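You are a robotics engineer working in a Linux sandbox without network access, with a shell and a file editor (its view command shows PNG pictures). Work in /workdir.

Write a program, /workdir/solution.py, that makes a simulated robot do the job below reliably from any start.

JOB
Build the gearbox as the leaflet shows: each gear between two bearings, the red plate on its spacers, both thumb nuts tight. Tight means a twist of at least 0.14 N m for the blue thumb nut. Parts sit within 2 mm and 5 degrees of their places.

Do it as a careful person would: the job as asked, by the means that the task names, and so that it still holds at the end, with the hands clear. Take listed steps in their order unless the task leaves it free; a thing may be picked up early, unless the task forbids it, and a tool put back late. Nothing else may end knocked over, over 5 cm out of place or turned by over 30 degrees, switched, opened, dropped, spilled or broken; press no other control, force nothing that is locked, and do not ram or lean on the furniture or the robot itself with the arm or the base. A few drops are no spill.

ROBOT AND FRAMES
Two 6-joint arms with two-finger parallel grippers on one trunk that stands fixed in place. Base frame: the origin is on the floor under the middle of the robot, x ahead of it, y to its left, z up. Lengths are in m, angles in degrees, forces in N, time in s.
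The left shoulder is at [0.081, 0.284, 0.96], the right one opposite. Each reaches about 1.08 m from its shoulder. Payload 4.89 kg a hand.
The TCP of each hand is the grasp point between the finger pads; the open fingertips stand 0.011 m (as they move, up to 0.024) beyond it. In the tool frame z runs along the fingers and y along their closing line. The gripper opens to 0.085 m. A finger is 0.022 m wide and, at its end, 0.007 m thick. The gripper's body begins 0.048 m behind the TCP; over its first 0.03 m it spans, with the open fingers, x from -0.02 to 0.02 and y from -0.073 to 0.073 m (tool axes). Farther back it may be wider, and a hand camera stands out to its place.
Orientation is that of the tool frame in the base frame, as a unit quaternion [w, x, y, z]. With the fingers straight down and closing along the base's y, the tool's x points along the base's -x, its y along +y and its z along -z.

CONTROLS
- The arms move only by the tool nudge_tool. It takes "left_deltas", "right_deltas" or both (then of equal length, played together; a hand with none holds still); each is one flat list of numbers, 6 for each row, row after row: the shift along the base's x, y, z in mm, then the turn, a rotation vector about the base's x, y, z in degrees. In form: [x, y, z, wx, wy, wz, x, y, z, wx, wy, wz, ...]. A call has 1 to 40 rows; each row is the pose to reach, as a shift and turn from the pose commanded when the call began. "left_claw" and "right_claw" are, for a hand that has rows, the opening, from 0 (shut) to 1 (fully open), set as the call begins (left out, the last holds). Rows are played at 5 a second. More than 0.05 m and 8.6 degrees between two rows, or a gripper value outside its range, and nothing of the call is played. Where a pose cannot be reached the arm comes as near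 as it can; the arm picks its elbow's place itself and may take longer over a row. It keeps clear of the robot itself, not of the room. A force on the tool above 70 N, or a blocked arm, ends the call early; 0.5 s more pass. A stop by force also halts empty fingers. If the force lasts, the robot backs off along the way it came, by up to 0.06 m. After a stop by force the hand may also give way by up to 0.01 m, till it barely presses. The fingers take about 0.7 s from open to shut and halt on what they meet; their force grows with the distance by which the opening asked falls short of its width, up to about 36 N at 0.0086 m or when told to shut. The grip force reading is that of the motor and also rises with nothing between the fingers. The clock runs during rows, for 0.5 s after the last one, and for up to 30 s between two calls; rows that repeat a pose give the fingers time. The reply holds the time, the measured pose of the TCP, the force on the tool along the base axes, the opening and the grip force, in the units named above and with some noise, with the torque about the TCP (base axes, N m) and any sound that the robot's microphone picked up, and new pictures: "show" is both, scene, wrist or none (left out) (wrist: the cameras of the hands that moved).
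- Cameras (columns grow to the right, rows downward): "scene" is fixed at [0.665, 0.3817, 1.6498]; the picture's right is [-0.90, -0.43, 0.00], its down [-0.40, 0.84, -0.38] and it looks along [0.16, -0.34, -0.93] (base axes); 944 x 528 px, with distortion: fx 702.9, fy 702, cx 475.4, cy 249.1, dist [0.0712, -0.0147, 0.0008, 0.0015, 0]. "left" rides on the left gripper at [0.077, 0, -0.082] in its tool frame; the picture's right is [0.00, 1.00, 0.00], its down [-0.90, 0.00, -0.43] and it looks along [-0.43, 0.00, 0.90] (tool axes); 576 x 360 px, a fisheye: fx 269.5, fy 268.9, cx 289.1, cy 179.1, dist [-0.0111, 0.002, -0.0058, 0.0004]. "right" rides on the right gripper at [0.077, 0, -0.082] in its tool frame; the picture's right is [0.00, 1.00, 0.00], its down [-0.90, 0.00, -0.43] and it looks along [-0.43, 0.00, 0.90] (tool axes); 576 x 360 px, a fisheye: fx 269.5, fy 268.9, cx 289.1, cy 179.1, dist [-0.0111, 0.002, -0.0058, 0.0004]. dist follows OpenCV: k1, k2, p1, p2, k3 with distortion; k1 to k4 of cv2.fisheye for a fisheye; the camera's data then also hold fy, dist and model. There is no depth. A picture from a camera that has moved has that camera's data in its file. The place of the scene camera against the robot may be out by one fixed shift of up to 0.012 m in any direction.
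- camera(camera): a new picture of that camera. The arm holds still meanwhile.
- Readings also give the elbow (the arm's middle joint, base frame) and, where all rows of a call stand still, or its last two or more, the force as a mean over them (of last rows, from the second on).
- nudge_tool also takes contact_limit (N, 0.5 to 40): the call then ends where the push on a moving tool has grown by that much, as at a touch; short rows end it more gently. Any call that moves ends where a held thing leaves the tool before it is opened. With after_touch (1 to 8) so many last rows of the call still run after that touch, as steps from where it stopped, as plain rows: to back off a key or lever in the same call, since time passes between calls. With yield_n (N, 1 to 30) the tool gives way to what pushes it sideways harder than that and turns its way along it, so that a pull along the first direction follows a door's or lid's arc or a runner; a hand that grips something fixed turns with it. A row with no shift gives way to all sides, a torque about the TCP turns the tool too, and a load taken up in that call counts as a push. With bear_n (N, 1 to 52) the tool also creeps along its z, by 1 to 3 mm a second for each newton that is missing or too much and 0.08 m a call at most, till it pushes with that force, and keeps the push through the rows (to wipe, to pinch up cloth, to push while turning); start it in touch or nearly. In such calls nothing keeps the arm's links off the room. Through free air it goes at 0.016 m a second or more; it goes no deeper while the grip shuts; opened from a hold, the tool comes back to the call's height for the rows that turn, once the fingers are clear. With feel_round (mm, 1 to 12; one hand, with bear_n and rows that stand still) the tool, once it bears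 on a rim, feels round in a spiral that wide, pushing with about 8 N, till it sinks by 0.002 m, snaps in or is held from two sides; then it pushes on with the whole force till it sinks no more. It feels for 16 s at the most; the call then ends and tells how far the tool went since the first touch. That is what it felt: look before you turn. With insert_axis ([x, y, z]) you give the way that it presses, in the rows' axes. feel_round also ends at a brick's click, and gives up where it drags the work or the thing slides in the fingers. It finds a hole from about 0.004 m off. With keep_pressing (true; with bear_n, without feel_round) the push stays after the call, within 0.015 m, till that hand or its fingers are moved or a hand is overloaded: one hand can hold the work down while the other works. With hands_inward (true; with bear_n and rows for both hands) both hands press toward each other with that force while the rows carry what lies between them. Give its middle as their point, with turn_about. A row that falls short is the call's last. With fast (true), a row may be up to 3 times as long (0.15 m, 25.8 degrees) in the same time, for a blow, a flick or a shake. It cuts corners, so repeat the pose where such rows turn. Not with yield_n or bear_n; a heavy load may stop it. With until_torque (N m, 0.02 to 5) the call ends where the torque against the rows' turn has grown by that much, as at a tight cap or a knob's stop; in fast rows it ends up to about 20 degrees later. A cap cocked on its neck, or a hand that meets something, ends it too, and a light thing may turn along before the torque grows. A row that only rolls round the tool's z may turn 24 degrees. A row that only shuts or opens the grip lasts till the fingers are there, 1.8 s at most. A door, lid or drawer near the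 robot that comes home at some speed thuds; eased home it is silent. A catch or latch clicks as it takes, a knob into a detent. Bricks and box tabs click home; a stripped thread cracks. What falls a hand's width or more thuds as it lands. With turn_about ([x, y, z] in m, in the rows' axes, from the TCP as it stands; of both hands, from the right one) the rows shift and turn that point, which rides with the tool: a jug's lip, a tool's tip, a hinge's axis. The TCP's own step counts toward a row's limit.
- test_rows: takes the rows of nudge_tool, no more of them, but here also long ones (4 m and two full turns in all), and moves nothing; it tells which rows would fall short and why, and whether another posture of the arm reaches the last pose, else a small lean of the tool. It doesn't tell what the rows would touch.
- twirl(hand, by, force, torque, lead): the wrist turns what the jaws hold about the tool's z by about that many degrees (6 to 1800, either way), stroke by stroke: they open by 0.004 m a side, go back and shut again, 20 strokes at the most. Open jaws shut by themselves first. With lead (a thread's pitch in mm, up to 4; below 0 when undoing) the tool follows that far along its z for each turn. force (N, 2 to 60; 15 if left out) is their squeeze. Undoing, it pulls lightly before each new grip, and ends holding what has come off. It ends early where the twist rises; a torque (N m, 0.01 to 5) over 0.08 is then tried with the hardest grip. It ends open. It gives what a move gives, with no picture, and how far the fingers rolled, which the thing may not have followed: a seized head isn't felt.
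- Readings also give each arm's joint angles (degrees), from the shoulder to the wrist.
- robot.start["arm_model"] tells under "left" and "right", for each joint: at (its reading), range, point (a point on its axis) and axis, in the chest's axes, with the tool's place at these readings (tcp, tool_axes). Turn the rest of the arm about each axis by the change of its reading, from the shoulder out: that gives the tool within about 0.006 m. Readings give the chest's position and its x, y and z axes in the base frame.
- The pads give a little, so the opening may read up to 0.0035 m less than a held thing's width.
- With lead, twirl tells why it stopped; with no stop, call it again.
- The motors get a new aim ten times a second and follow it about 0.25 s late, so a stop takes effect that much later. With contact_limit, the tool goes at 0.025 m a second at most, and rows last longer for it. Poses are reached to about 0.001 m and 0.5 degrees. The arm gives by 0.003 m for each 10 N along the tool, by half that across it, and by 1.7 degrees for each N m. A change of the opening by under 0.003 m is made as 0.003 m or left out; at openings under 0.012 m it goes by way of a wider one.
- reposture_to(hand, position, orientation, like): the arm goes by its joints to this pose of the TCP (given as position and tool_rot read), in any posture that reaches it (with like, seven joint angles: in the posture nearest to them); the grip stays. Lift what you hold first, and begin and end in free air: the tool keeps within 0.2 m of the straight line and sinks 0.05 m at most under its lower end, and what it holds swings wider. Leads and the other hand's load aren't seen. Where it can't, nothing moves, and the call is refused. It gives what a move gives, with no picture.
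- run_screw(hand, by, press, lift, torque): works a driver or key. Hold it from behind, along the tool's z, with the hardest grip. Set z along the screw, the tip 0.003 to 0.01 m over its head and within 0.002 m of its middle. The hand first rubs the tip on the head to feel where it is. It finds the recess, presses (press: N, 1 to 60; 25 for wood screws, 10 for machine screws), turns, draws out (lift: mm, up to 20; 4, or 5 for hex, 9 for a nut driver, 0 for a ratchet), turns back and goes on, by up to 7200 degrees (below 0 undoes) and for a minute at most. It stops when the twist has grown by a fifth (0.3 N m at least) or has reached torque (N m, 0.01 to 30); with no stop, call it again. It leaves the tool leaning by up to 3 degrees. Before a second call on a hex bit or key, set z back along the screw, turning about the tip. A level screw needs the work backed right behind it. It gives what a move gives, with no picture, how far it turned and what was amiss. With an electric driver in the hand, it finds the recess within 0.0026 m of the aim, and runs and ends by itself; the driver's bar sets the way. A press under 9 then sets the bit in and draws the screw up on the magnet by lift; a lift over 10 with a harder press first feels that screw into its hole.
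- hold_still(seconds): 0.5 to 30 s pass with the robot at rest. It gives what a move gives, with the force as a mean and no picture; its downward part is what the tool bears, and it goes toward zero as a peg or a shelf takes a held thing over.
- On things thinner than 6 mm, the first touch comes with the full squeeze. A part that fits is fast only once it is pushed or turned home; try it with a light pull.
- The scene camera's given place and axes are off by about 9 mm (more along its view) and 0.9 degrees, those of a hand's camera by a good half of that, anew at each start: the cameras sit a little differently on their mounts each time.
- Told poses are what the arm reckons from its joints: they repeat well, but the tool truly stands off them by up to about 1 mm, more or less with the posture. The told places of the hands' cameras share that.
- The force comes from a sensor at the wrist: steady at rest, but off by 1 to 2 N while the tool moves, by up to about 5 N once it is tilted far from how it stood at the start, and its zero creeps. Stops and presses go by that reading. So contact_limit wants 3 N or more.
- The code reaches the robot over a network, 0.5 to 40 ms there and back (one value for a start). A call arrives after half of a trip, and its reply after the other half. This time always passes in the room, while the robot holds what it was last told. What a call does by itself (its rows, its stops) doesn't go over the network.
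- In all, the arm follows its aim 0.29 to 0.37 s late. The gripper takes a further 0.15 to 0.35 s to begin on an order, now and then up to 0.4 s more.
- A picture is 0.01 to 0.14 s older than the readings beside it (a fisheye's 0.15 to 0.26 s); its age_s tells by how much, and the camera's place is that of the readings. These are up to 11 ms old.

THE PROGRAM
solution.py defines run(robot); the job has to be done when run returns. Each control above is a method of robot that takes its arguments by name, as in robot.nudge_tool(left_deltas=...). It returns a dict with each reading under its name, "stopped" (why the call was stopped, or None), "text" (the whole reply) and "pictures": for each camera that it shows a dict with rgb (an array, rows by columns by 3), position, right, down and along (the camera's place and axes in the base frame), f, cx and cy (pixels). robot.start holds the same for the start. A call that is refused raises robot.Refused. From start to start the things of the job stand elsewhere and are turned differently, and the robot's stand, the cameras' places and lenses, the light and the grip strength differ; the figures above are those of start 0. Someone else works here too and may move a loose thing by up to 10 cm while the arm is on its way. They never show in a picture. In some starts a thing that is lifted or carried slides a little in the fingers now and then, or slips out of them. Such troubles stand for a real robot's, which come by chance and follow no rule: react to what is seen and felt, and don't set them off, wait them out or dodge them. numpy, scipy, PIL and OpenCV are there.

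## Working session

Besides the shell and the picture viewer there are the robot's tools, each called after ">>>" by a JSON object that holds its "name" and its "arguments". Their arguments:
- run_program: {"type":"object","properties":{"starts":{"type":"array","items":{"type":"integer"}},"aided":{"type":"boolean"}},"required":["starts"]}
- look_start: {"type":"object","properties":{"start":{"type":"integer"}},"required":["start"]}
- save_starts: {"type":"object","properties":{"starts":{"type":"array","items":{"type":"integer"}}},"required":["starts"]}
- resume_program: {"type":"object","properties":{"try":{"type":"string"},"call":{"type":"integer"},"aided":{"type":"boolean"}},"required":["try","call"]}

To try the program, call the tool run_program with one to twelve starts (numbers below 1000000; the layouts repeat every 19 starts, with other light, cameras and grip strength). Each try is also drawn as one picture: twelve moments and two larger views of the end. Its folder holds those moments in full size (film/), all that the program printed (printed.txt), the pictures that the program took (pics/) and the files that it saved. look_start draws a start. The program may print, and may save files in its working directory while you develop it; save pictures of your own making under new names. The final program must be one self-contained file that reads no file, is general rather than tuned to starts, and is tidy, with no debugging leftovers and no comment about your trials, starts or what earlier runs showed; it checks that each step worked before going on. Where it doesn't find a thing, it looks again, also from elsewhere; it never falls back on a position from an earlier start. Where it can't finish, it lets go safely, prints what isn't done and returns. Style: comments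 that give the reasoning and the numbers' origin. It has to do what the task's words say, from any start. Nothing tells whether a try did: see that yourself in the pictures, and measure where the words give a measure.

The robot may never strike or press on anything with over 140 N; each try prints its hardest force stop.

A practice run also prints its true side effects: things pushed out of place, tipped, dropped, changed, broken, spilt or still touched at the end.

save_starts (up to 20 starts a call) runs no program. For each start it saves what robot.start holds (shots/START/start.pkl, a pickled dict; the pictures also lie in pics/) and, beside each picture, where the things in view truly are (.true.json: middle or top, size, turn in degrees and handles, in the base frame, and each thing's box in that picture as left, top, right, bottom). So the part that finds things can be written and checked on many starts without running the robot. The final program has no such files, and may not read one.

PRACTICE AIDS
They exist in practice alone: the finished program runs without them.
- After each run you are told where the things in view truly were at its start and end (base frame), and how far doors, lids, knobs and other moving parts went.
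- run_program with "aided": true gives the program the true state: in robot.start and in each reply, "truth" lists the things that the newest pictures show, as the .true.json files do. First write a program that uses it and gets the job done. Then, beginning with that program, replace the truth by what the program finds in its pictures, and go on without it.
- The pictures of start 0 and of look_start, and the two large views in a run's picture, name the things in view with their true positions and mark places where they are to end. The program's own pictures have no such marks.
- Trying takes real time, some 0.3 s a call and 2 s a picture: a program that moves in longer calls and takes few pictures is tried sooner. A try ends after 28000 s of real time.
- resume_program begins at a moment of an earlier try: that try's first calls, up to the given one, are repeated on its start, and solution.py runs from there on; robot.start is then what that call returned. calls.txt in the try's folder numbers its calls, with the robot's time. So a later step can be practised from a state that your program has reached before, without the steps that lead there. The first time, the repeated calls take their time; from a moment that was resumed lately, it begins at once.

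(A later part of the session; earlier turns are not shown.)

View /workdir/runs/050_start77/film.png

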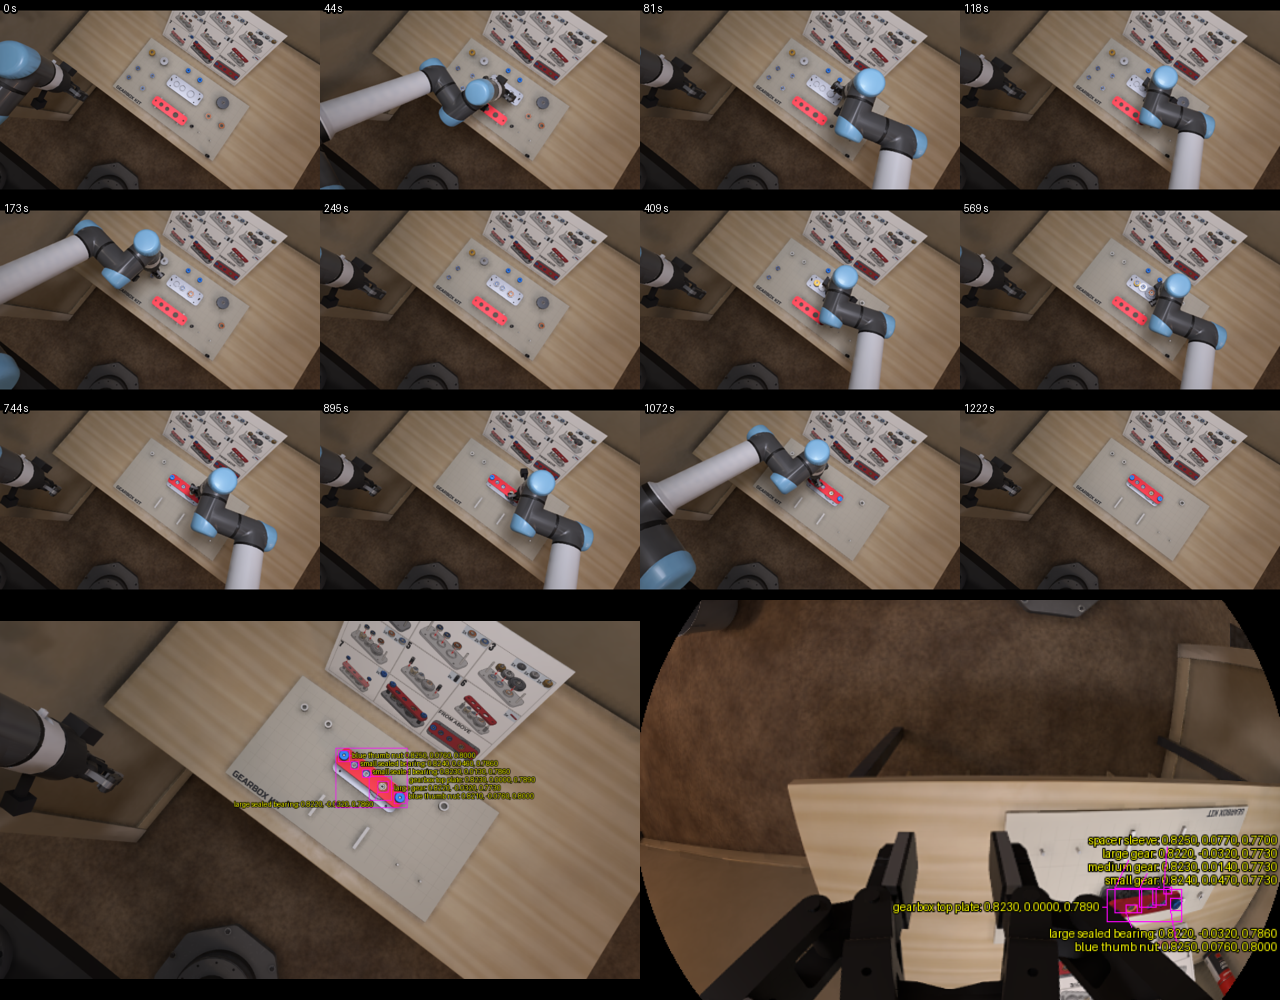

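```bash
cd /workdir; for s in 74 76 79 83 84 85; do echo "== $s"; ls -la --time-style=full-iso runs/050_start$s/pics | tail -n +4 | awk '{print $7, $9}' | cut -c1-8,19- | tail -4; ls runs/050_start$s/pics | wc -l; done; echo; ls runs/050_start75; for s in 75 77 78 80 81 82; do echo "== $s"; cat runs/050_start$s/printed.txt; done
```

```text
== 74
00:00:00 042_right.json
00:00:00 042_right.png
00:00:00 043_right.json
00:00:00 043_right.png
44
== 76
00:00:00 045_right.json
00:00:00 045_right.png
00:00:00 047_right.json
00:00:00 047_right.png
44
== 79
00:00:00 042_right.json
00:00:00 042_right.png
00:00:00 043_right.json
00:00:00 043_right.png
44
== 83
00:00:00 044_right.json
00:00:00 044_right.png
00:00:00 045_right.json
00:00:00 045_right.png
44
== 84
00:00:00 045_right.json
00:00:00 045_right.png
00:00:00 047_right.json
00:00:00 047_right.png
44
== 85
00:00:00 040_right.json
00:00:00 040_right.png
00:00:00 041_right.json
00:00:00 041_right.png
44

calls.txt
film
film.png
pics
printed.txt
solution.py
== 75
the gearbox is built
== 77
trouble: the left hand did not get there: stopped in row 4 (left hand): the held thing left the tool; the commanded pose is now the measured one
the gearbox is built
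== 78
the gearbox is built
== 80
trouble: the fingers did not close on the small bearing
the gearbox is built
== 81
trouble: the fingers did not close on the large bearing
the gearbox is built
== 82
trouble: the fingers did not close on the small bearing
the gearbox is built
```

```bash
cd /workdir; sed -n 60,620p main.py
```

```text
def wrap(angle):
    return (angle + np.pi) % (2 * np.pi) - np.pi


def swing_to(axis):
    """Rotation vector of the shortest turn from the vertical to this axis."""
    return unit(np.cross(UP, axis)) * np.arccos(np.clip(axis[2], -1, 1))


def carried(points, place, frame):
    """Points given in the tool frame, in the base frame, for one pose or a stack of them."""
    return place[..., None, :] + points @ np.swapaxes(frame, -1, -2)


def tilt_of(frame):
    """Angle between a part's axis and the vertical, whichever end is up."""
    return np.arccos(min(1.0, abs(frame[2, 2])))


def yaw_of(frame):
    return np.arctan2(frame[1, 0], frame[0, 0])


def tool_frame(yaw, swing=(0.0, 0.0, 0.0)):
    return turn(swing) @ turn(UP * yaw) @ DOWN


def yaw_and_swing(frame):
    swing = swing_to(-frame[:, 2])
    return yaw_of(turn(-swing) @ frame @ DOWN), swing


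# ---------------------------------------------------------------- the gripper's shape

FULL_OPENING = 0.085


def tip_reach(opening):
    """How far the fingertips stand beyond the TCP: they swing on a linkage (touched on a table)."""
    return np.interp(opening, [0.0, 0.012, 0.025, 0.038, 0.051, 0.064, 0.085],
                     [0.0238, 0.0245, 0.024, 0.0229, 0.0208, 0.018, 0.0111])


def finger_blocks(opening):
    """Convex pieces of both fingers in the tool frame, by their eight corners."""
    gap, tip = opening / 2 / MM, tip_reach(opening) / MM
    # Each between two cross-sections (half width, inner y, outer y, z in mm):
    # the thin end, the pad behind it, the linkage.
    pieces = [((11, gap, gap + 7, tip), (11, gap, gap + 7, tip - 6)),
              ((11, gap, gap + 14, tip - 7), (11, gap, gap + 14, tip - 38)),
              ((19, gap + 1, gap + 24, tip - 39), (19, 8, 58 + gap / 3, -58))]
    return MM * np.array([[(sx * half, side * y, z) for half, inner, outer, z in piece
                           for sx in (-1, 1) for y in (inner, outer)]
                          for piece in pieces for side in (-1, 1)])


def spread(corners, step):
    """Points all through a block given by eight corners, at most step apart."""
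    points = corners.reshape(2, 2, 2, 3)
    for _ in range(3):
        count = int(np.linalg.norm(points[1] - points[0], axis=-1).max() / step) + 2
        points = np.moveaxis(np.linspace(points[0], points[1], count), 0, 2)
    return points.reshape(-1, 3)


def box(xs, ys, zs):
    return MM * grid(xs, ys, zs)


# Behind the fingers, in the tool frame: knuckles, body and wrist, camera, cable plug.
HAND = np.vstack([spread(block, 0.016) for block in (
    box((-20, 20), (-73, 73), (-78, -48)), box((-40, 40), (-40, 40), (-200, -78)),
    box((60, 105), (-22, 22), (-125, -72)), box((-62, -30), (-18, 18), (-140, -90)))])


# ---------------------------------------------------------------- pictures

# Cues that an edge can show in.  The first four have a sign: brighter, warmer (orange against
# blue), redder or busier (as gear teeth are) on the outside.  ANY is an edge of either sign.
LIGHT, WARM, RED, BUSY, ANY = range(5)


def sample(image, pixels):
    """Bilinear values at an array of pixels; zero outside the image."""
    flat = np.float32(pixels).reshape(-1, 2)
    rows = np.zeros((len(flat) // 1024 + 1, 1024, 2), np.float32)  # remap wants a picture's shape
    rows.reshape(-1, 2)[:len(flat)] = flat
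    values = cv2.remap(image, rows, None, cv2.INTER_LINEAR).reshape(-1, *image.shape[2:])
    return values[:len(flat)].reshape(pixels.shape[:-1] + image.shape[2:])


def blur(image, sigma):
    return cv2.GaussianBlur(image, (0, 0), sigma)


def cue_images(rgb):
    """The signed cues, as ratios, which a shadow does not change."""
    red, green, blue = cv2.split(np.float32(rgb))
    grey = (red + green + blue) / 3
    light, level = np.log(grey + 12), blur(grey, 6) + 12
    slope = np.hypot(*np.gradient(blur(light, 0.7)))
    busy = np.log(1 + blur(slope, 1.3) / (np.median(slope) + 0.003))
    return light, (red - blue) / level, (red - green) / level, busy


def edge_fields(rgb, clear):
    """For each cue, the gradient over the strongest one nearby, so that faint edges count like
    strong ones.  For ANY the angle is doubled, which drops the sign."""
    fields = []
    for image in cue_images(rgb):
        dy, dx = np.gradient(blur(image, 0.7))
        size = np.hypot(dx, dy)
        grain = 2.5 * np.median(size[clear > 0]) + 0.004  # most of a picture is plain
        fields.append((dx + 1j * dy) * clear / (blur(cv2.dilate(size, np.ones((3, 3))), 1) + grain))
    fields.append(fields[LIGHT] ** 2 / (np.abs(fields[LIGHT]) + 0.05))
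    return [np.float32(np.dstack([f.real, f.imag])) for f in fields]


class View:
    """One picture of a hand camera.  Its pose follows from the tool's pose and the arm's mount."""

    def __init__(self, picture, arm):
        self.rgb, self.lens, self.arm = picture["rgb"], picture, arm
        self.tool, self.frame = arm.place, arm.frame
        # The pixels that show the scene: inside the lens's circle and off the fingers.
        self.clear = np.zeros(self.rgb.shape[:2], np.uint8)
        cv2.circle(self.clear, (int(picture["cx"]), int(picture["cy"])), int(1.04 * picture["f"]), 1, -1)
        self.clear[[0, 1, -2, -1]] = 0
        self.clear *= self.uncovered(self.tool + finger_blocks(arm.opening) @ self.frame.T)
        fields = np.vstack(edge_fields(self.rgb, self.clear))
        self.sharp, self.soft = np.int16(1000 * fields), np.int16(1000 * blur(fields, 1.3))

    @property
    def eye(self):
        return self.tool + self.frame @ self.arm.camera_at

    def project(self, points):
        """Pixels of points in the base frame, by OpenCV's fisheye model."""
        seen = (points - self.eye) @ (self.frame @ self.arm.camera_axes)
        off_axis = np.hypot(seen[..., 0], seen[..., 1]) + 1e-12
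        angle = np.minimum(np.arctan2(off_axis, seen[..., 2]), 1.5)
        bent = angle * np.polyval(np.r_[self.lens["dist"][::-1], 1.0], angle * angle) / off_axis
        return np.stack([seen[..., 0] * bent * self.lens["f"] + self.lens["cx"],
                         seen[..., 1] * bent * self.lens["fy"] + self.lens["cy"]], -1)

    def uncovered(self, blocks):
        """The pixels that these convex blocks leave free."""
        free = np.ones(self.rgb.shape[:2], np.uint8)
        for block in blocks:
            corners = cv2.convexHull(np.int32(np.round(self.project(block))))
            cv2.fillConvexPoly(free, corners, 0)
            cv2.polylines(free, [corners], True, 0, 4)
        return free

    def without(self, things):
        """The same view, in which what these things cover counts neither for nor against a fit."""
        view = copy.copy(self)
        view.clear = self.clear * self.uncovered(block for thing in things for block in thing.blocks())
        return view

    def wiped(self, things):
        """The same view, less the edges that these things account for, so that nothing else is
        made of them."""
        view, free = copy.copy(self), np.ones_like(self.clear)
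        for thing in things:
            probe = Probe(self, thing.kind, thing.centre, thing.frame)
            for pixel in np.int32(probe.pixels[probe.agreement(np.zeros(2), soft=True) > 0.15] + 0.5):
                cv2.circle(free, pixel.tolist(), 3, 0, -1)
        kept = np.tile(free, (ANY + 1, 1))[..., None]
        view.sharp, view.soft = self.sharp * kept, self.soft * kept
        return view

    def shows(self, points):
        return sample(self.clear, self.project(points)) > 0


# ---------------------------------------------------------------- fitting outlines

# An outline is an array with a row for each sample: point, tangent, outward, cue, weight.
POINT, TANGENT, OUTWARD, CUE, WEIGHT = slice(0, 3), slice(3, 6), slice(6, 9), 9, 10


def outline(points, tangents, outward, cue, weight=1.0):
    rows = np.empty((len(points), 11))
    rows[:, POINT], rows[:, TANGENT], rows[:, OUTWARD] = points, tangents, outward
    rows[:, CUE], rows[:, WEIGHT] = cue, weight
    return rows


def circle(centre, radius, cue, weight=1.0):
    count = max(14, int(2.5 * radius / MM))
    out = heading(np.arange(count) * 2 * np.pi / count)
    return outline(centre + radius * out, np.cross(UP, out), out, cue, weight)


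def rectangle(half, corner, cue, weight=1.0, step=0.004):
    """The straight sides of a rectangle with rounded corners."""
    sides = []
    for across, along in (0, 1), (1, 0):
        spots = np.linspace(-1, 1, int(2 * half[along] / step)) * (half[along] - corner)
        for out in np.eye(3)[across], -np.eye(3)[across]:
            points = half[across] * out + np.outer(spots, np.eye(3)[along])
            sides.append(outline(points, np.eye(3)[along], out, cue, weight))
    return np.vstack(sides)


class Probe:
    """A thing's outline as it would appear in one view."""

    def __init__(self, view, kind, centre, frame):
        self.view, self.centre = view, centre
        rows = kind.edges((view.eye - centre) @ frame)
        self.points = centre + rows[:, POINT] @ frame.T
        # Across the edge as the camera sees it, pointing outward.
        across = unit(np.cross(rows[:, TANGENT] @ frame.T, self.points - view.eye))
        across *= np.where(np.sum(across * (rows[:, OUTWARD] @ frame.T), 1) < 0, -1, 1)[:, None]
        self.pixels = view.project(self.points)
        step = (view.project(self.points + 1e-4 * across) - self.pixels) / 1e-4
        self.normal, self.pull = unit(step), across * np.linalg.norm(step, axis=1, keepdims=True)
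        angle = np.arctan2(step[:, 1], step[:, 0]) * np.where(rows[:, CUE] == ANY, 2, 1)
        weights = rows[:, WEIGHT] * sample(view.clear, self.pixels)
        self.expected = np.float32(heading(angle)[:, :2] * weights[:, None] / 1000)
        self.layer = np.float32(rows[:, CUE] * len(view.clear))
        self.seen = np.abs(weights).sum()

    def agreement(self, shifts, soft=False):
        """How well each sample meets an edge of its sort, for stacks of pixel shifts."""
        pixels = np.float32(self.pixels) + np.float32(shifts)
        pixels[..., 1] = np.clip(pixels[..., 1], 0, len(self.view.clear) - 1) + self.layer
        found = sample(self.view.soft if soft else self.view.sharp, pixels)
        return found[..., 0] * self.expected[:, 0] + found[..., 1] * self.expected[:, 1]

    def equations(self, window):
        """Normal equations for the shift and turn that bring the samples onto nearby edges."""
        offsets = np.linspace(-2.5, 2.5, 15) * window
        votes = np.maximum(self.agreement(offsets[:, None, None] * self.normal), 0) ** 3
        votes *= np.exp(-0.5 * (offsets[:, None] / window) ** 2)
        slopes = np.c_[self.pull, np.cross(self.points - self.centre, self.pull)]
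        weights = np.sqrt(votes.sum(0)) + 1e-9
        return (slopes.T * weights) @ slopes, slopes.T @ (offsets @ votes / weights)


def match(views, kind, centre, frame):
    """Mean agreement of the outline with the views: about 0.6 for a good fit, 0 for none."""
    probes = [Probe(view, kind, centre, frame) for view in views]
    return sum(p.agreement(np.zeros(2)).sum() for p in probes) / (sum(p.seen for p in probes) + 5)


def refine(views, kind, centre, frame, freedoms, windows=(2.0, 2.0, 1.5, 1.5, 1.0, 1.0, 1.0)):
    """Draw an outline onto the edges.  freedoms: the shifts and turns allowed, as rows of six."""
    for window in windows:
        # Damping keeps still what the pictures can't tell: 6 mm or 30 degrees weigh as a pixel.
        matrix, vector = np.diag([3e4] * 3 + [3.0] * 3), np.zeros(6)
        for view in views:
            more, further = Probe(view, kind, centre, frame).equations(window)
            matrix, vector = matrix + more, vector + further
        step = np.linalg.solve(freedoms @ matrix @ freedoms.T, freedoms @ vector) @ freedoms
        centre, frame = centre + step[:3], turn(step[3:]) @ frame
    return centre, frame


FREE = np.eye(6)
SLIDING = FREE[[0, 1]]
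LEVEL = FREE[[0, 1, 2, 5]]
FLAT = FREE[[0, 1, 5]]


def search_flat(view, kind, around, half, yaws, pitch):
    """Best place and frame of a flat outline at around's height, by correlation in plan view."""
    rows = kind.edges(UP)
    rim = int(np.linalg.norm(rows[:, :2], axis=1).max() / pitch) + 2
    xs, ys = (pitch * np.arange(-int(h / pitch) - rim, int(h / pitch) + rim + 1) for h in half)
    plan = around + np.stack(np.meshgrid(xs, ys, [0.0]), -1)[:, :, 0]
    pixels = view.project(plan)
    fields = edge_fields(sample(view.rgb, pixels), sample(view.clear, pixels))
    planes = np.array([blur(field, 1.2) for field in fields]).transpose(0, 3, 1, 2).copy()
    cues, best = rows[:, CUE].astype(int), (-np.inf,)
    for yaw in yaws:
        frame = turn(yaw * UP)
        cells = rim + np.int32(np.round(rows[:, POINT] @ frame.T / pitch))
        outward = rows[:, OUTWARD] @ frame.T
        angles = np.arctan2(outward[:, 1], outward[:, 0]) * np.where(cues == ANY, 2, 1)
        total = np.zeros((len(ys) - 2 * rim, len(xs) - 2 * rim), np.float32)
        for (x, y, _), cue, expected in zip(cells, cues, heading(angles) * rows[:, WEIGHT, None]):
            for plane, factor in zip(planes[cue], np.float32(expected)):
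                total += factor * plane[y:y + total.shape[0], x:x + total.shape[1]]
        y, x = np.unravel_index(total.argmax(), total.shape)
        if total[y, x] > best[0]:
            best = total[y, x], plan[y + rim, x + rim], frame
    return best[1:]


def find_flat(view, kind, around, half, yaws, pitch, rises=(0,), freedoms=FLAT):
    """A flat thing anywhere within half of around, tried at several heights, and its match."""
    poses = [refine([view], kind, *search_flat(view, kind, around + rise * UP, half, yaws, pitch),
                    freedoms, (3, 3, 2, 2, 1.5, 1)) for rise in rises]
    scores = [match([view], kind, *pose) for pose in poses]
    return Thing(kind, *poses[np.argmax(scores)]), max(scores)


# ---------------------------------------------------------------- the kit (sizes measured on its parts)

def column(x, y, radius, bottom, top):
    """Corners of an upright prism around a circle (mm)."""
    ring = radius * heading(np.arange(16) * np.pi / 8) + [x, y, 0]
    return MM * np.vstack([ring + bottom * UP, ring + top * UP])


class Flat:
    """A plate-like thing.  Its frame lies in the middle of its top face, y along its length.
    wall: the height of the side under its first outline, where that has the top's colour."""

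    def __init__(self, name, edges, blocks=(), radius=None, usual=None, wall=0.0):
        self.name, self.rows, self.blocks = name, np.vstack(edges), blocks
        self.radius, self.usual = radius, usual  # as for Round
        self.walls = wall * (np.arange(len(self.rows)) < len(edges[0]))

    def edges(self, eye):
        """Where a wall faces the eye, its foot is the edge that shows."""
        rows = self.rows.copy()
        rows[:, 2] -= self.walls * (np.sum(rows[:, OUTWARD] * (eye - rows[:, POINT]), 1) > 0)
        return rows


class Round:
    """A turned part.  Its frame lies in the middle of its body, z along its axis.  Sizes in mm.

    body: radius and half height of the cylinder that is gripped.
    stub: radius, bottom and top of a shaft or collar.
    rims: silhouettes of cylinders as they show in a cue: radius, bottom, top, cue, weight.
    rings: circles on the upper end: radius, height, cue, weight.
    under: those on the lower end, if the part has a right way up.
    usual: what match() gives for a clear sight of it.
    """

    def __init__(self, name, body, rims, rings, usual, stub=None, under=None):
        self.name, self.usual, self.either_way = name, usual, under is None
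        self.radius, self.half = mm(*body)
        cylinders = [(body[0], -body[1], body[1])] + [stub] * bool(stub)
        self.cylinders = MM * np.array(cylinders)
        self.blocks = [column(0, 0, *cylinder) for cylinder in cylinders]
        self.rims = [(mm(r, bottom, top), circle(np.zeros(3), r * MM, cue, weight))
                     for r, bottom, top, cue, weight in rims]
        self.ends = [[circle(h * MM * UP, r * MM, cue, weight) for r, h, cue, weight in end]
                     for end in (rings, under or [(r, -h, *rest) for r, h, *rest in rings])]

    def edges(self, eye):
        aside, bearing = np.hypot(*eye[:2]), np.arctan2(eye[1], eye[0])
        slant = np.arctan2(aside, abs(eye[2]))
        rows = list(self.ends[int(eye[2] < 0)]) if slant < 70 * DEG else []
        for (radius, bottom, top), ring in self.rims:
            # A face's edge is silhouette where just one of face and wall is seen.
            rim = [ring[(ring[:, OUTWARD] @ eye > radius) != (face * (eye[2] - z) > 0)] + z * np.eye(11)[2]
                   for face, z in ((1, top), (-1, bottom))]
            count = int((top - bottom) * np.sin(slant) / (2.5 * MM))
            if aside > radius and count:
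                heights = bottom + (np.arange(count) + 0.5) / count * (top - bottom)
                rim += [outline(radius * out + np.outer(heights, UP), UP, out, *ring[0, CUE:])
                        for out in heading(bearing + np.arccos(radius / aside) * np.array([-1, 1]))]
            rim = np.vstack(rim)
            if radius < self.radius - 2 * MM:  # a collar or shaft shows only beside the body
                level = (eye[2] - np.sign(top) * self.half) / (eye[2] - rim[:, 2:3] + 1e-9)
                rim = rim[np.linalg.norm((eye + level * (rim[:, POINT] - eye))[:, :2], axis=1) > self.radius]
            rows.append(rim)
        return np.vstack(rows)

    def rest_height(self, axis=UP):
        """Height of its frame over a level surface that the part touches."""
        return (self.cylinders[:, :1] * np.hypot(axis[0], axis[1]) - self.cylinders[:, 1:] * axis[2]).max()


class Thing:
    """One of a kind, and where it is.  belief: how credible the find is, on the scale of quality()."""

    def __init__(self, kind, centre, frame):
        self.kind, self.centre, self.frame, self.belief = kind, centre, frame, 1.0

    def point(self, local):
        return self.centre + local @ self.frame.T

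    def is_over(self, other, middle, half):
        """Whether its centre is over a rectangle that is given in the other's frame."""
        return bool(np.all(np.abs((self.centre - other.point(middle)) @ other.frame)[:2] < half))

    def blocks(self):
        return [self.point(block) for block in self.kind.blocks]

    def floor(self):
        """The point under a round part's middle, as low as its lowest point."""
        return self.centre - self.kind.rest_height(self.frame[:, 2]) * UP

    def squared(self):
        """The same, turned to stand or lie level, whichever is nearer."""
        swing = swing_to(self.frame[:, 2])
        excess = wrap(4 * np.linalg.norm(swing)) / 4
        return Thing(self.kind, self.centre, turn(-excess * unit(swing)) @ self.frame)

    def quality(self, views):
        """How well the views bear it out: 1 is usual, and an outline put anywhere gets up to a half."""
        return match(views, self.kind, self.centre, self.frame) / self.kind.usual

    def is_like(self, other):
        return self.kind is other.kind and np.linalg.norm(self.centre - other.centre) < self.kind.radius

    def coincides(self, other):
        """Whether both are one thing: the middles of two parts never come nearer than 8 mm."""
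        return np.linalg.norm(self.centre - other.centre) < 5 * MM


def shaft_ends(radius, cue, weight):
    return [(radius, 9, 16, cue, weight), (radius, -16, -9, cue, weight)]


SMALL_BEARING = Round("small bearing", (11, 4), [(11, -4, 4, ANY, 0.3)],
                      [(8.9, 4, WARM, 1), (5.8, 4, WARM, -1)], 0.72)
LARGE_BEARING = Round("large bearing", (14, 4), [(14, -4, 4, ANY, 0.3)],
                      [(11.9, 4, WARM, -1), (7.8, 4, WARM, 1)], 0.75)
SMALL_GEAR = Round("small gear", (13.5, 6), [(14.2, -6, 6, WARM, -1), *shaft_ends(4, BUSY, -0.4)],
                   [(1.8, 16, LIGHT, 0.6), (5.8, 6.5, WARM, 1)], 0.72, stub=(4, -16, 16))
# The medium gear has the board's colour, and shows by its teeth.
MEDIUM_GEAR = Round("medium gear", (18.5, 6),
                    [(21.2, -6, 6, BUSY, -1), (19.3, -6, 6, ANY, 1), *shaft_ends(4, BUSY, -1)],
                    [(1.8, 16, LIGHT, 1.5), (6, 6, LIGHT, 1), (6.3, 6, BUSY, -1), (17, 6, BUSY, 1),
                     (18.7, 6, ANY, 1)], 0.39, stub=(4, -16, 16))
# The large gear is dark, but a lamp's sheen can make it brighter than the board.
LARGE_GEAR = Round("large gear", (26.5, 6),
                   [(27.4, -6, 6, LIGHT, 0.5), (27.4, -6, 6, ANY, 0.5), *shaft_ends(5.6, ANY, 1)],
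                   [(2.9, 16, LIGHT, 1), (5.9, 16, LIGHT, -1)], 0.63, stub=(6, -16, 16))
SPACER = Round("spacer", (7, 14), [(6.7, -14, 14, LIGHT, 1)], [(3.1, 14, LIGHT, 0.7)], 0.74)
# A nut shows by its blue: it is darker than the board, but not than the red plate.
NUT = Round("thumb nut", (11, 5), [(10.6, -5, 5, WARM, 1.2), (6.2, -9, -5, WARM, 1.5)],
            [(3, 5, LIGHT, 1)], 0.8, stub=(6.2, -9, 5), under=[(3, -9, LIGHT, 1), (6.2, -9, ANY, 0.3)])

SHAFTS = {"large": -32.5, "medium": 12.9, "small": 45.75}  # mm along the base plate
POSTS, POST_HEIGHT = (-76, 76), 49
POCKETS = [(y, 14 if size == "large" else 11) for size, y in SHAFTS.items()]  # place, radius

BOARD_TOP, BOARD_THICKNESS = 0.748, 8 * MM  # the height is a first guess; a touch measures it
BOARD = Flat("board", [rectangle(mm(150, 280), 5 * MM, WARM, step=0.012)],
             [box((-150, 150), (-280, 280), (-8, 0))])
# Built into the board: rails under the red plate, stands for the gears, pegs for the spacers.
FIXTURES = Flat("fixtures", [BOARD.rows],
                [box((-115, -55), (y - 4, y + 4), (0, 8)) for y in (-62, 62)]
                + [column(85, y, r, 0, 10) for y, r in ((-170, 10), (155, 8), (225, 8))]
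                + [column(-75, y, 2.5, 0, 14) for y in (-160, -220)])
RAILS = mm(-85, 0, 17)  # where the red plate's frame lies on them
TITLE = mm(-138, 195, 0), mm(14, 78)  # printed on it: middle and half size


def wedge(half_width):
    """Steps that cover a card which stands on the y axis and leans back at 65 degrees."""
    return [box((h / 2.15, 280), (-half_width, half_width), [h + 4]) for h in range(0, 280, 4)]


def card_edge(start, end, outward):
    """An edge of white card against the table's wood, in both cues that show it."""
    points = np.linspace(mm(*start), mm(*end), int(np.linalg.norm(np.subtract(end, start)) / 10))
    along = unit(points[-1] - points[0])
    return np.vstack([outline(points, along, outward, WARM), outline(points, along, outward, LIGHT, -1)])


# The leaflet is an A3 card.  Its frame lies in the middle of its foot, on the table.
LEAFLET_FOOT = Flat("leaflet", [card_edge((0, -205, 0), (0, 205, 0), (-1, 0, 0))])
LEAFLET = Flat("leaflet", [LEAFLET_FOOT.rows, *[card_edge((2, 210 * side, 4), (65, 210 * side, 140), (0, side, 0))
                                                for side in (-1, 1)]], wedge(215), usual=0.45)
# Until it has been seen, it might stand anywhere behind the board.
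UNSEEN_LEAFLET = Flat("leaflet", [LEAFLET.rows], wedge(900))

BASE_THICKNESS = 8 * MM
SCREW_SPOTS = MM * grid((-24, 24), (-66, 66), [0.5])
SCREW = Flat("screw", [circle(np.zeros(3), 2.6 * MM, LIGHT)])
SCREWS = [circle(spot, 2.6 * MM, LIGHT) for spot in SCREW_SPOTS]
BASE = Flat("base plate",
            [rectangle(mm(33, 88), 12 * MM, ANY), *SCREWS,
             *[circle(mm(0, y, 3), (r + 3) * MM, ANY) for y, r in POCKETS]],
            [box((-33, 33), (-88, 88), (-8, 0)), *[column(0, y, r + 4, 0, 3.5) for y, r in POCKETS],
             *[column(0, y, 3.5, 0, POST_HEIGHT) for y in POSTS]])

# For aiming: only the screws and the long sides, which look the same from either end.
BASE_MARKS = Flat("base plate", [*SCREWS, BASE.rows[np.abs(BASE.rows[:, 0]) == 33 * MM][::3]], usual=0.6)

PLATE_TOP = 37  # over the base plate, when it lies on the spacers
# Upside down, the red plate shows its three large holes at the bottom of 7 mm deep pockets.
PLATE, UPTURNED_PLATE = (
    Flat("red plate",
         [rectangle(mm(22, 88), 12 * MM, RED, -1),
          *[circle(mm(0, y, -depth), (r - 2.3) * MM, RED) for y, r in POCKETS],
          *[circle(mm(0, y, 0), 3.6 * MM, RED) for y in POSTS]],
         [box((-22, 22), (-88, 88), (-9, 0))], radius=22 * MM, usual=0.7, wall=9 * MM) for depth in (0, 7))


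# ---------------------------------------------------------------- what stands where

class Terrain:
    """A height map, one cell a millimetre, of the table and the things given."""

    ORIGIN, CELLS = np.array([0.35, -0.8]), (950, 1600)

    def __init__(self, board, things):
        # Hands travel above this height, 8 mm over a nut that sits loose on its post.
        self.floor = board.centre[2] + BASE_THICKNESS + (POST_HEIGHT + 16) * MM
        self.heights = np.full(self.CELLS, board.centre[2] - BOARD_THICKNESS, np.float32)
        # Keep out well behind and beside the board, where a wall or other things may stand.
        blocks = [board.point(box(xs, ys, [300])) for xs, ys in (
            ((360, 900), (-900, 900)), ((-200, 900), (500, 900)), ((-200, 900), (-500, -900)))]
        blocks += [block for thing in (board, *things) for block in thing.blocks()]
        for block in sorted(blocks, key=lambda b: b[:, 2].max()):
            cells = np.int32(np.round((block[:, :2] - self.ORIGIN) / MM))[:, ::-1].copy()
            cv2.fillConvexPoly(self.heights, cv2.convexHull(cells), float(block[:, 2].max()))
        self.grown = {0: self.heights}

    def height(self, points, margin=0):
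        """The highest top within margin (whole mm) of each point."""
        if margin not in self.grown:
            disc = cv2.getStructuringElement(cv2.MORPH_ELLIPSE, (2 * margin + 1,) * 2)
            self.grown[margin] = cv2.dilate(self.heights, disc)
        cells = np.int32((points[..., :2] - self.ORIGIN) / MM + 0.5).clip(0, np.array(self.CELLS) - 1)
        return self.grown[margin][cells[..., 0], cells[..., 1]]

    def gap(self, points, margin):
        """Least height of the points over the map, taken over the last but one axis."""
        return (points[..., 2] - self.height(points, margin)).min(-1)


# ---------------------------------------------------------------- finding parts

def leaning(tilt, count):
    """Frames whose axes lean by tilt degrees, towards so many sides."""
    return list(turn(tilt * DEG * heading(np.arange(count) * 2 * np.pi / count)))


# How a loose part may lie, in steps of about 15 degrees.
UPRIGHT, UPSIDE_DOWN, LYING = leaning(0, 1), leaning(180, 1), leaning(90, 24)
PROPPED = [frame for tilt, count in ((15, 6), (30, 12), (45, 17), (60, 20), (75, 23))
           for frame in leaning(tilt, count)]


def nearest_views(views, point, count=4):
    return sorted((view for view in views if view.shows(point)),
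                  key=lambda view: np.linalg.norm(view.eye - point))[:count]


def scan(views, kind, centre, frame, shifts):
    """A coarse match() for many shifts of one pose."""
    total, seen = np.zeros(len(shifts)), 5.0
    for view in views:
        probe = Probe(view, kind, centre, frame)
        moved = view.project(centre + shifts) - view.project(centre)
        total += probe.agreement(moved[:, None], soft=True).sum(1)
        seen += probe.seen
    return total / seen


def locate(views, kind, floor):
    """The round part that rests within about 12 mm of floor and best explains the views, and how
    well.  A less likely way to lie has to fit clearly better than a likelier one."""
    shifts = MM * grid(range(-12, 13, 2), range(-12, 13, 2), (-8, -4, 0, 4, 8))

    def best(frames, freedoms):
        tries = []
```

```bash
cd /workdir; for s in 75 77 78 80 81 82; do echo "$s: $(ls runs/050_start$s/pics | grep -c png) pictures; $(ls runs/050_start$s/pics | grep png | sed -n '18,26p' | tr '\n' ' ')"; done; for s in 74 75 76 77 78 79 80 81 82 83 84 85; do stat -c "%n %y" runs/050_start$s/pics; done; cat t_survey.py | head -50
```

```text
75: 79 pictures; 037_right.png 039_right.png 040_right.png 041_right.png 043_right.png 044_right.png 046_right.png 053_right.png 060_right.png 
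77: 96 pictures; 040_right.png 042_right.png 043_right.png 044_right.png 046_right.png 047_right.png 049_right.png 056_right.png 063_right.png 
78: 81 pictures; 039_right.png 041_right.png 042_right.png 043_right.png 045_right.png 046_right.png 048_right.png 064_left.png 065_left.png 
80: 93 pictures; 038_right.png 039_right.png 041_right.png 042_right.png 043_right.png 045_right.png 046_right.png 053_right.png 060_right.png 
81: 93 pictures; 038_right.png 039_right.png 041_right.png 042_right.png 043_right.png 045_right.png 046_right.png 053_right.png 060_right.png 
82: 93 pictures; 038_right.png 039_right.png 041_right.png 042_right.png 043_right.png 045_right.png 046_right.png 053_right.png 060_right.png 
runs/050_start74/pics 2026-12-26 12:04:46.239199392 +0000
runs/050_start75/pics 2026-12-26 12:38:33.998521273 +0000
runs/050_start76/pics 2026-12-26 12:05:43.958879001 +0000
runs/050_start77/pics 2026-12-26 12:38:22.106520838 +0000
runs/050_start78/pics 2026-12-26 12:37:33.822519073 +0000
runs/050_start79/pics 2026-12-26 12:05:08.986606496 +0000
runs/050_start80/pics 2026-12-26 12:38:37.406521397 +0000
runs/050_start81/pics 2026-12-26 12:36:53.826517612 +0000
runs/050_start82/pics 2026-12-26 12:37:24.770518743 +0000
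runs/050_start83/pics 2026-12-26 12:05:47.516095759 +0000
runs/050_start84/pics 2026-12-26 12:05:55.746444739 +0000
runs/050_start85/pics 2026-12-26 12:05:39.754477272 +0000
from logs import *
import sys,time
for d in sys.argv[1:]:
    rs=first_survey(d);V=[view(r) for r in rs];j=job_at(rs[-1]);t0=time.time()
    Q={};ol=M.locate
    def loc(*a):
        p,q=ol(*a);Q.setdefault(p.kind,[]).append((p,q));return p,q
    M.locate=loc;j.recognise(V);M.locate=ol
    T=start_truth(d);line=d[4:]
    for kind in SEARCH_ORDER:
        tr=[t for t in T if kind_of(M,t['name']) is kind];line+=' |'+kind.name[0]+kind.name.split()[-1][0];false=(0,'')
        for p,q in Q[kind]:
            t=min(tr,key=lambda t:np.linalg.norm(t['centre']-p.centre));e=np.linalg.norm(t['centre']-p.centre+(kind is NUT)*mm(0,0,2))/MM;dt=tilt_of(p.frame)/DEG-t['tilt']
            if p in j.loose: line+=' %.2f'%q+('WRONG' if e>12 else '' if e<2.5 and abs(dt)<6 else '(%.1f,%d)'%(e,dt))
            elif e>12: false=max(false,(q,'B' if abs(p.centre-j.base.centre)[0]<.04 and abs(p.centre-j.base.centre)[1]<.095 else ''))
        line+=' x%.1f%s'%false
    pl=[t for t in T if 'top plate' in t['name']][0]
    print(line,np.round((j.loose[0].centre-pl['centre'])/MM),'%.0f'%(yaw_of(j.loose[0].frame)/DEG),'%.0fs'%(time.time()-t0),flush=True)
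```

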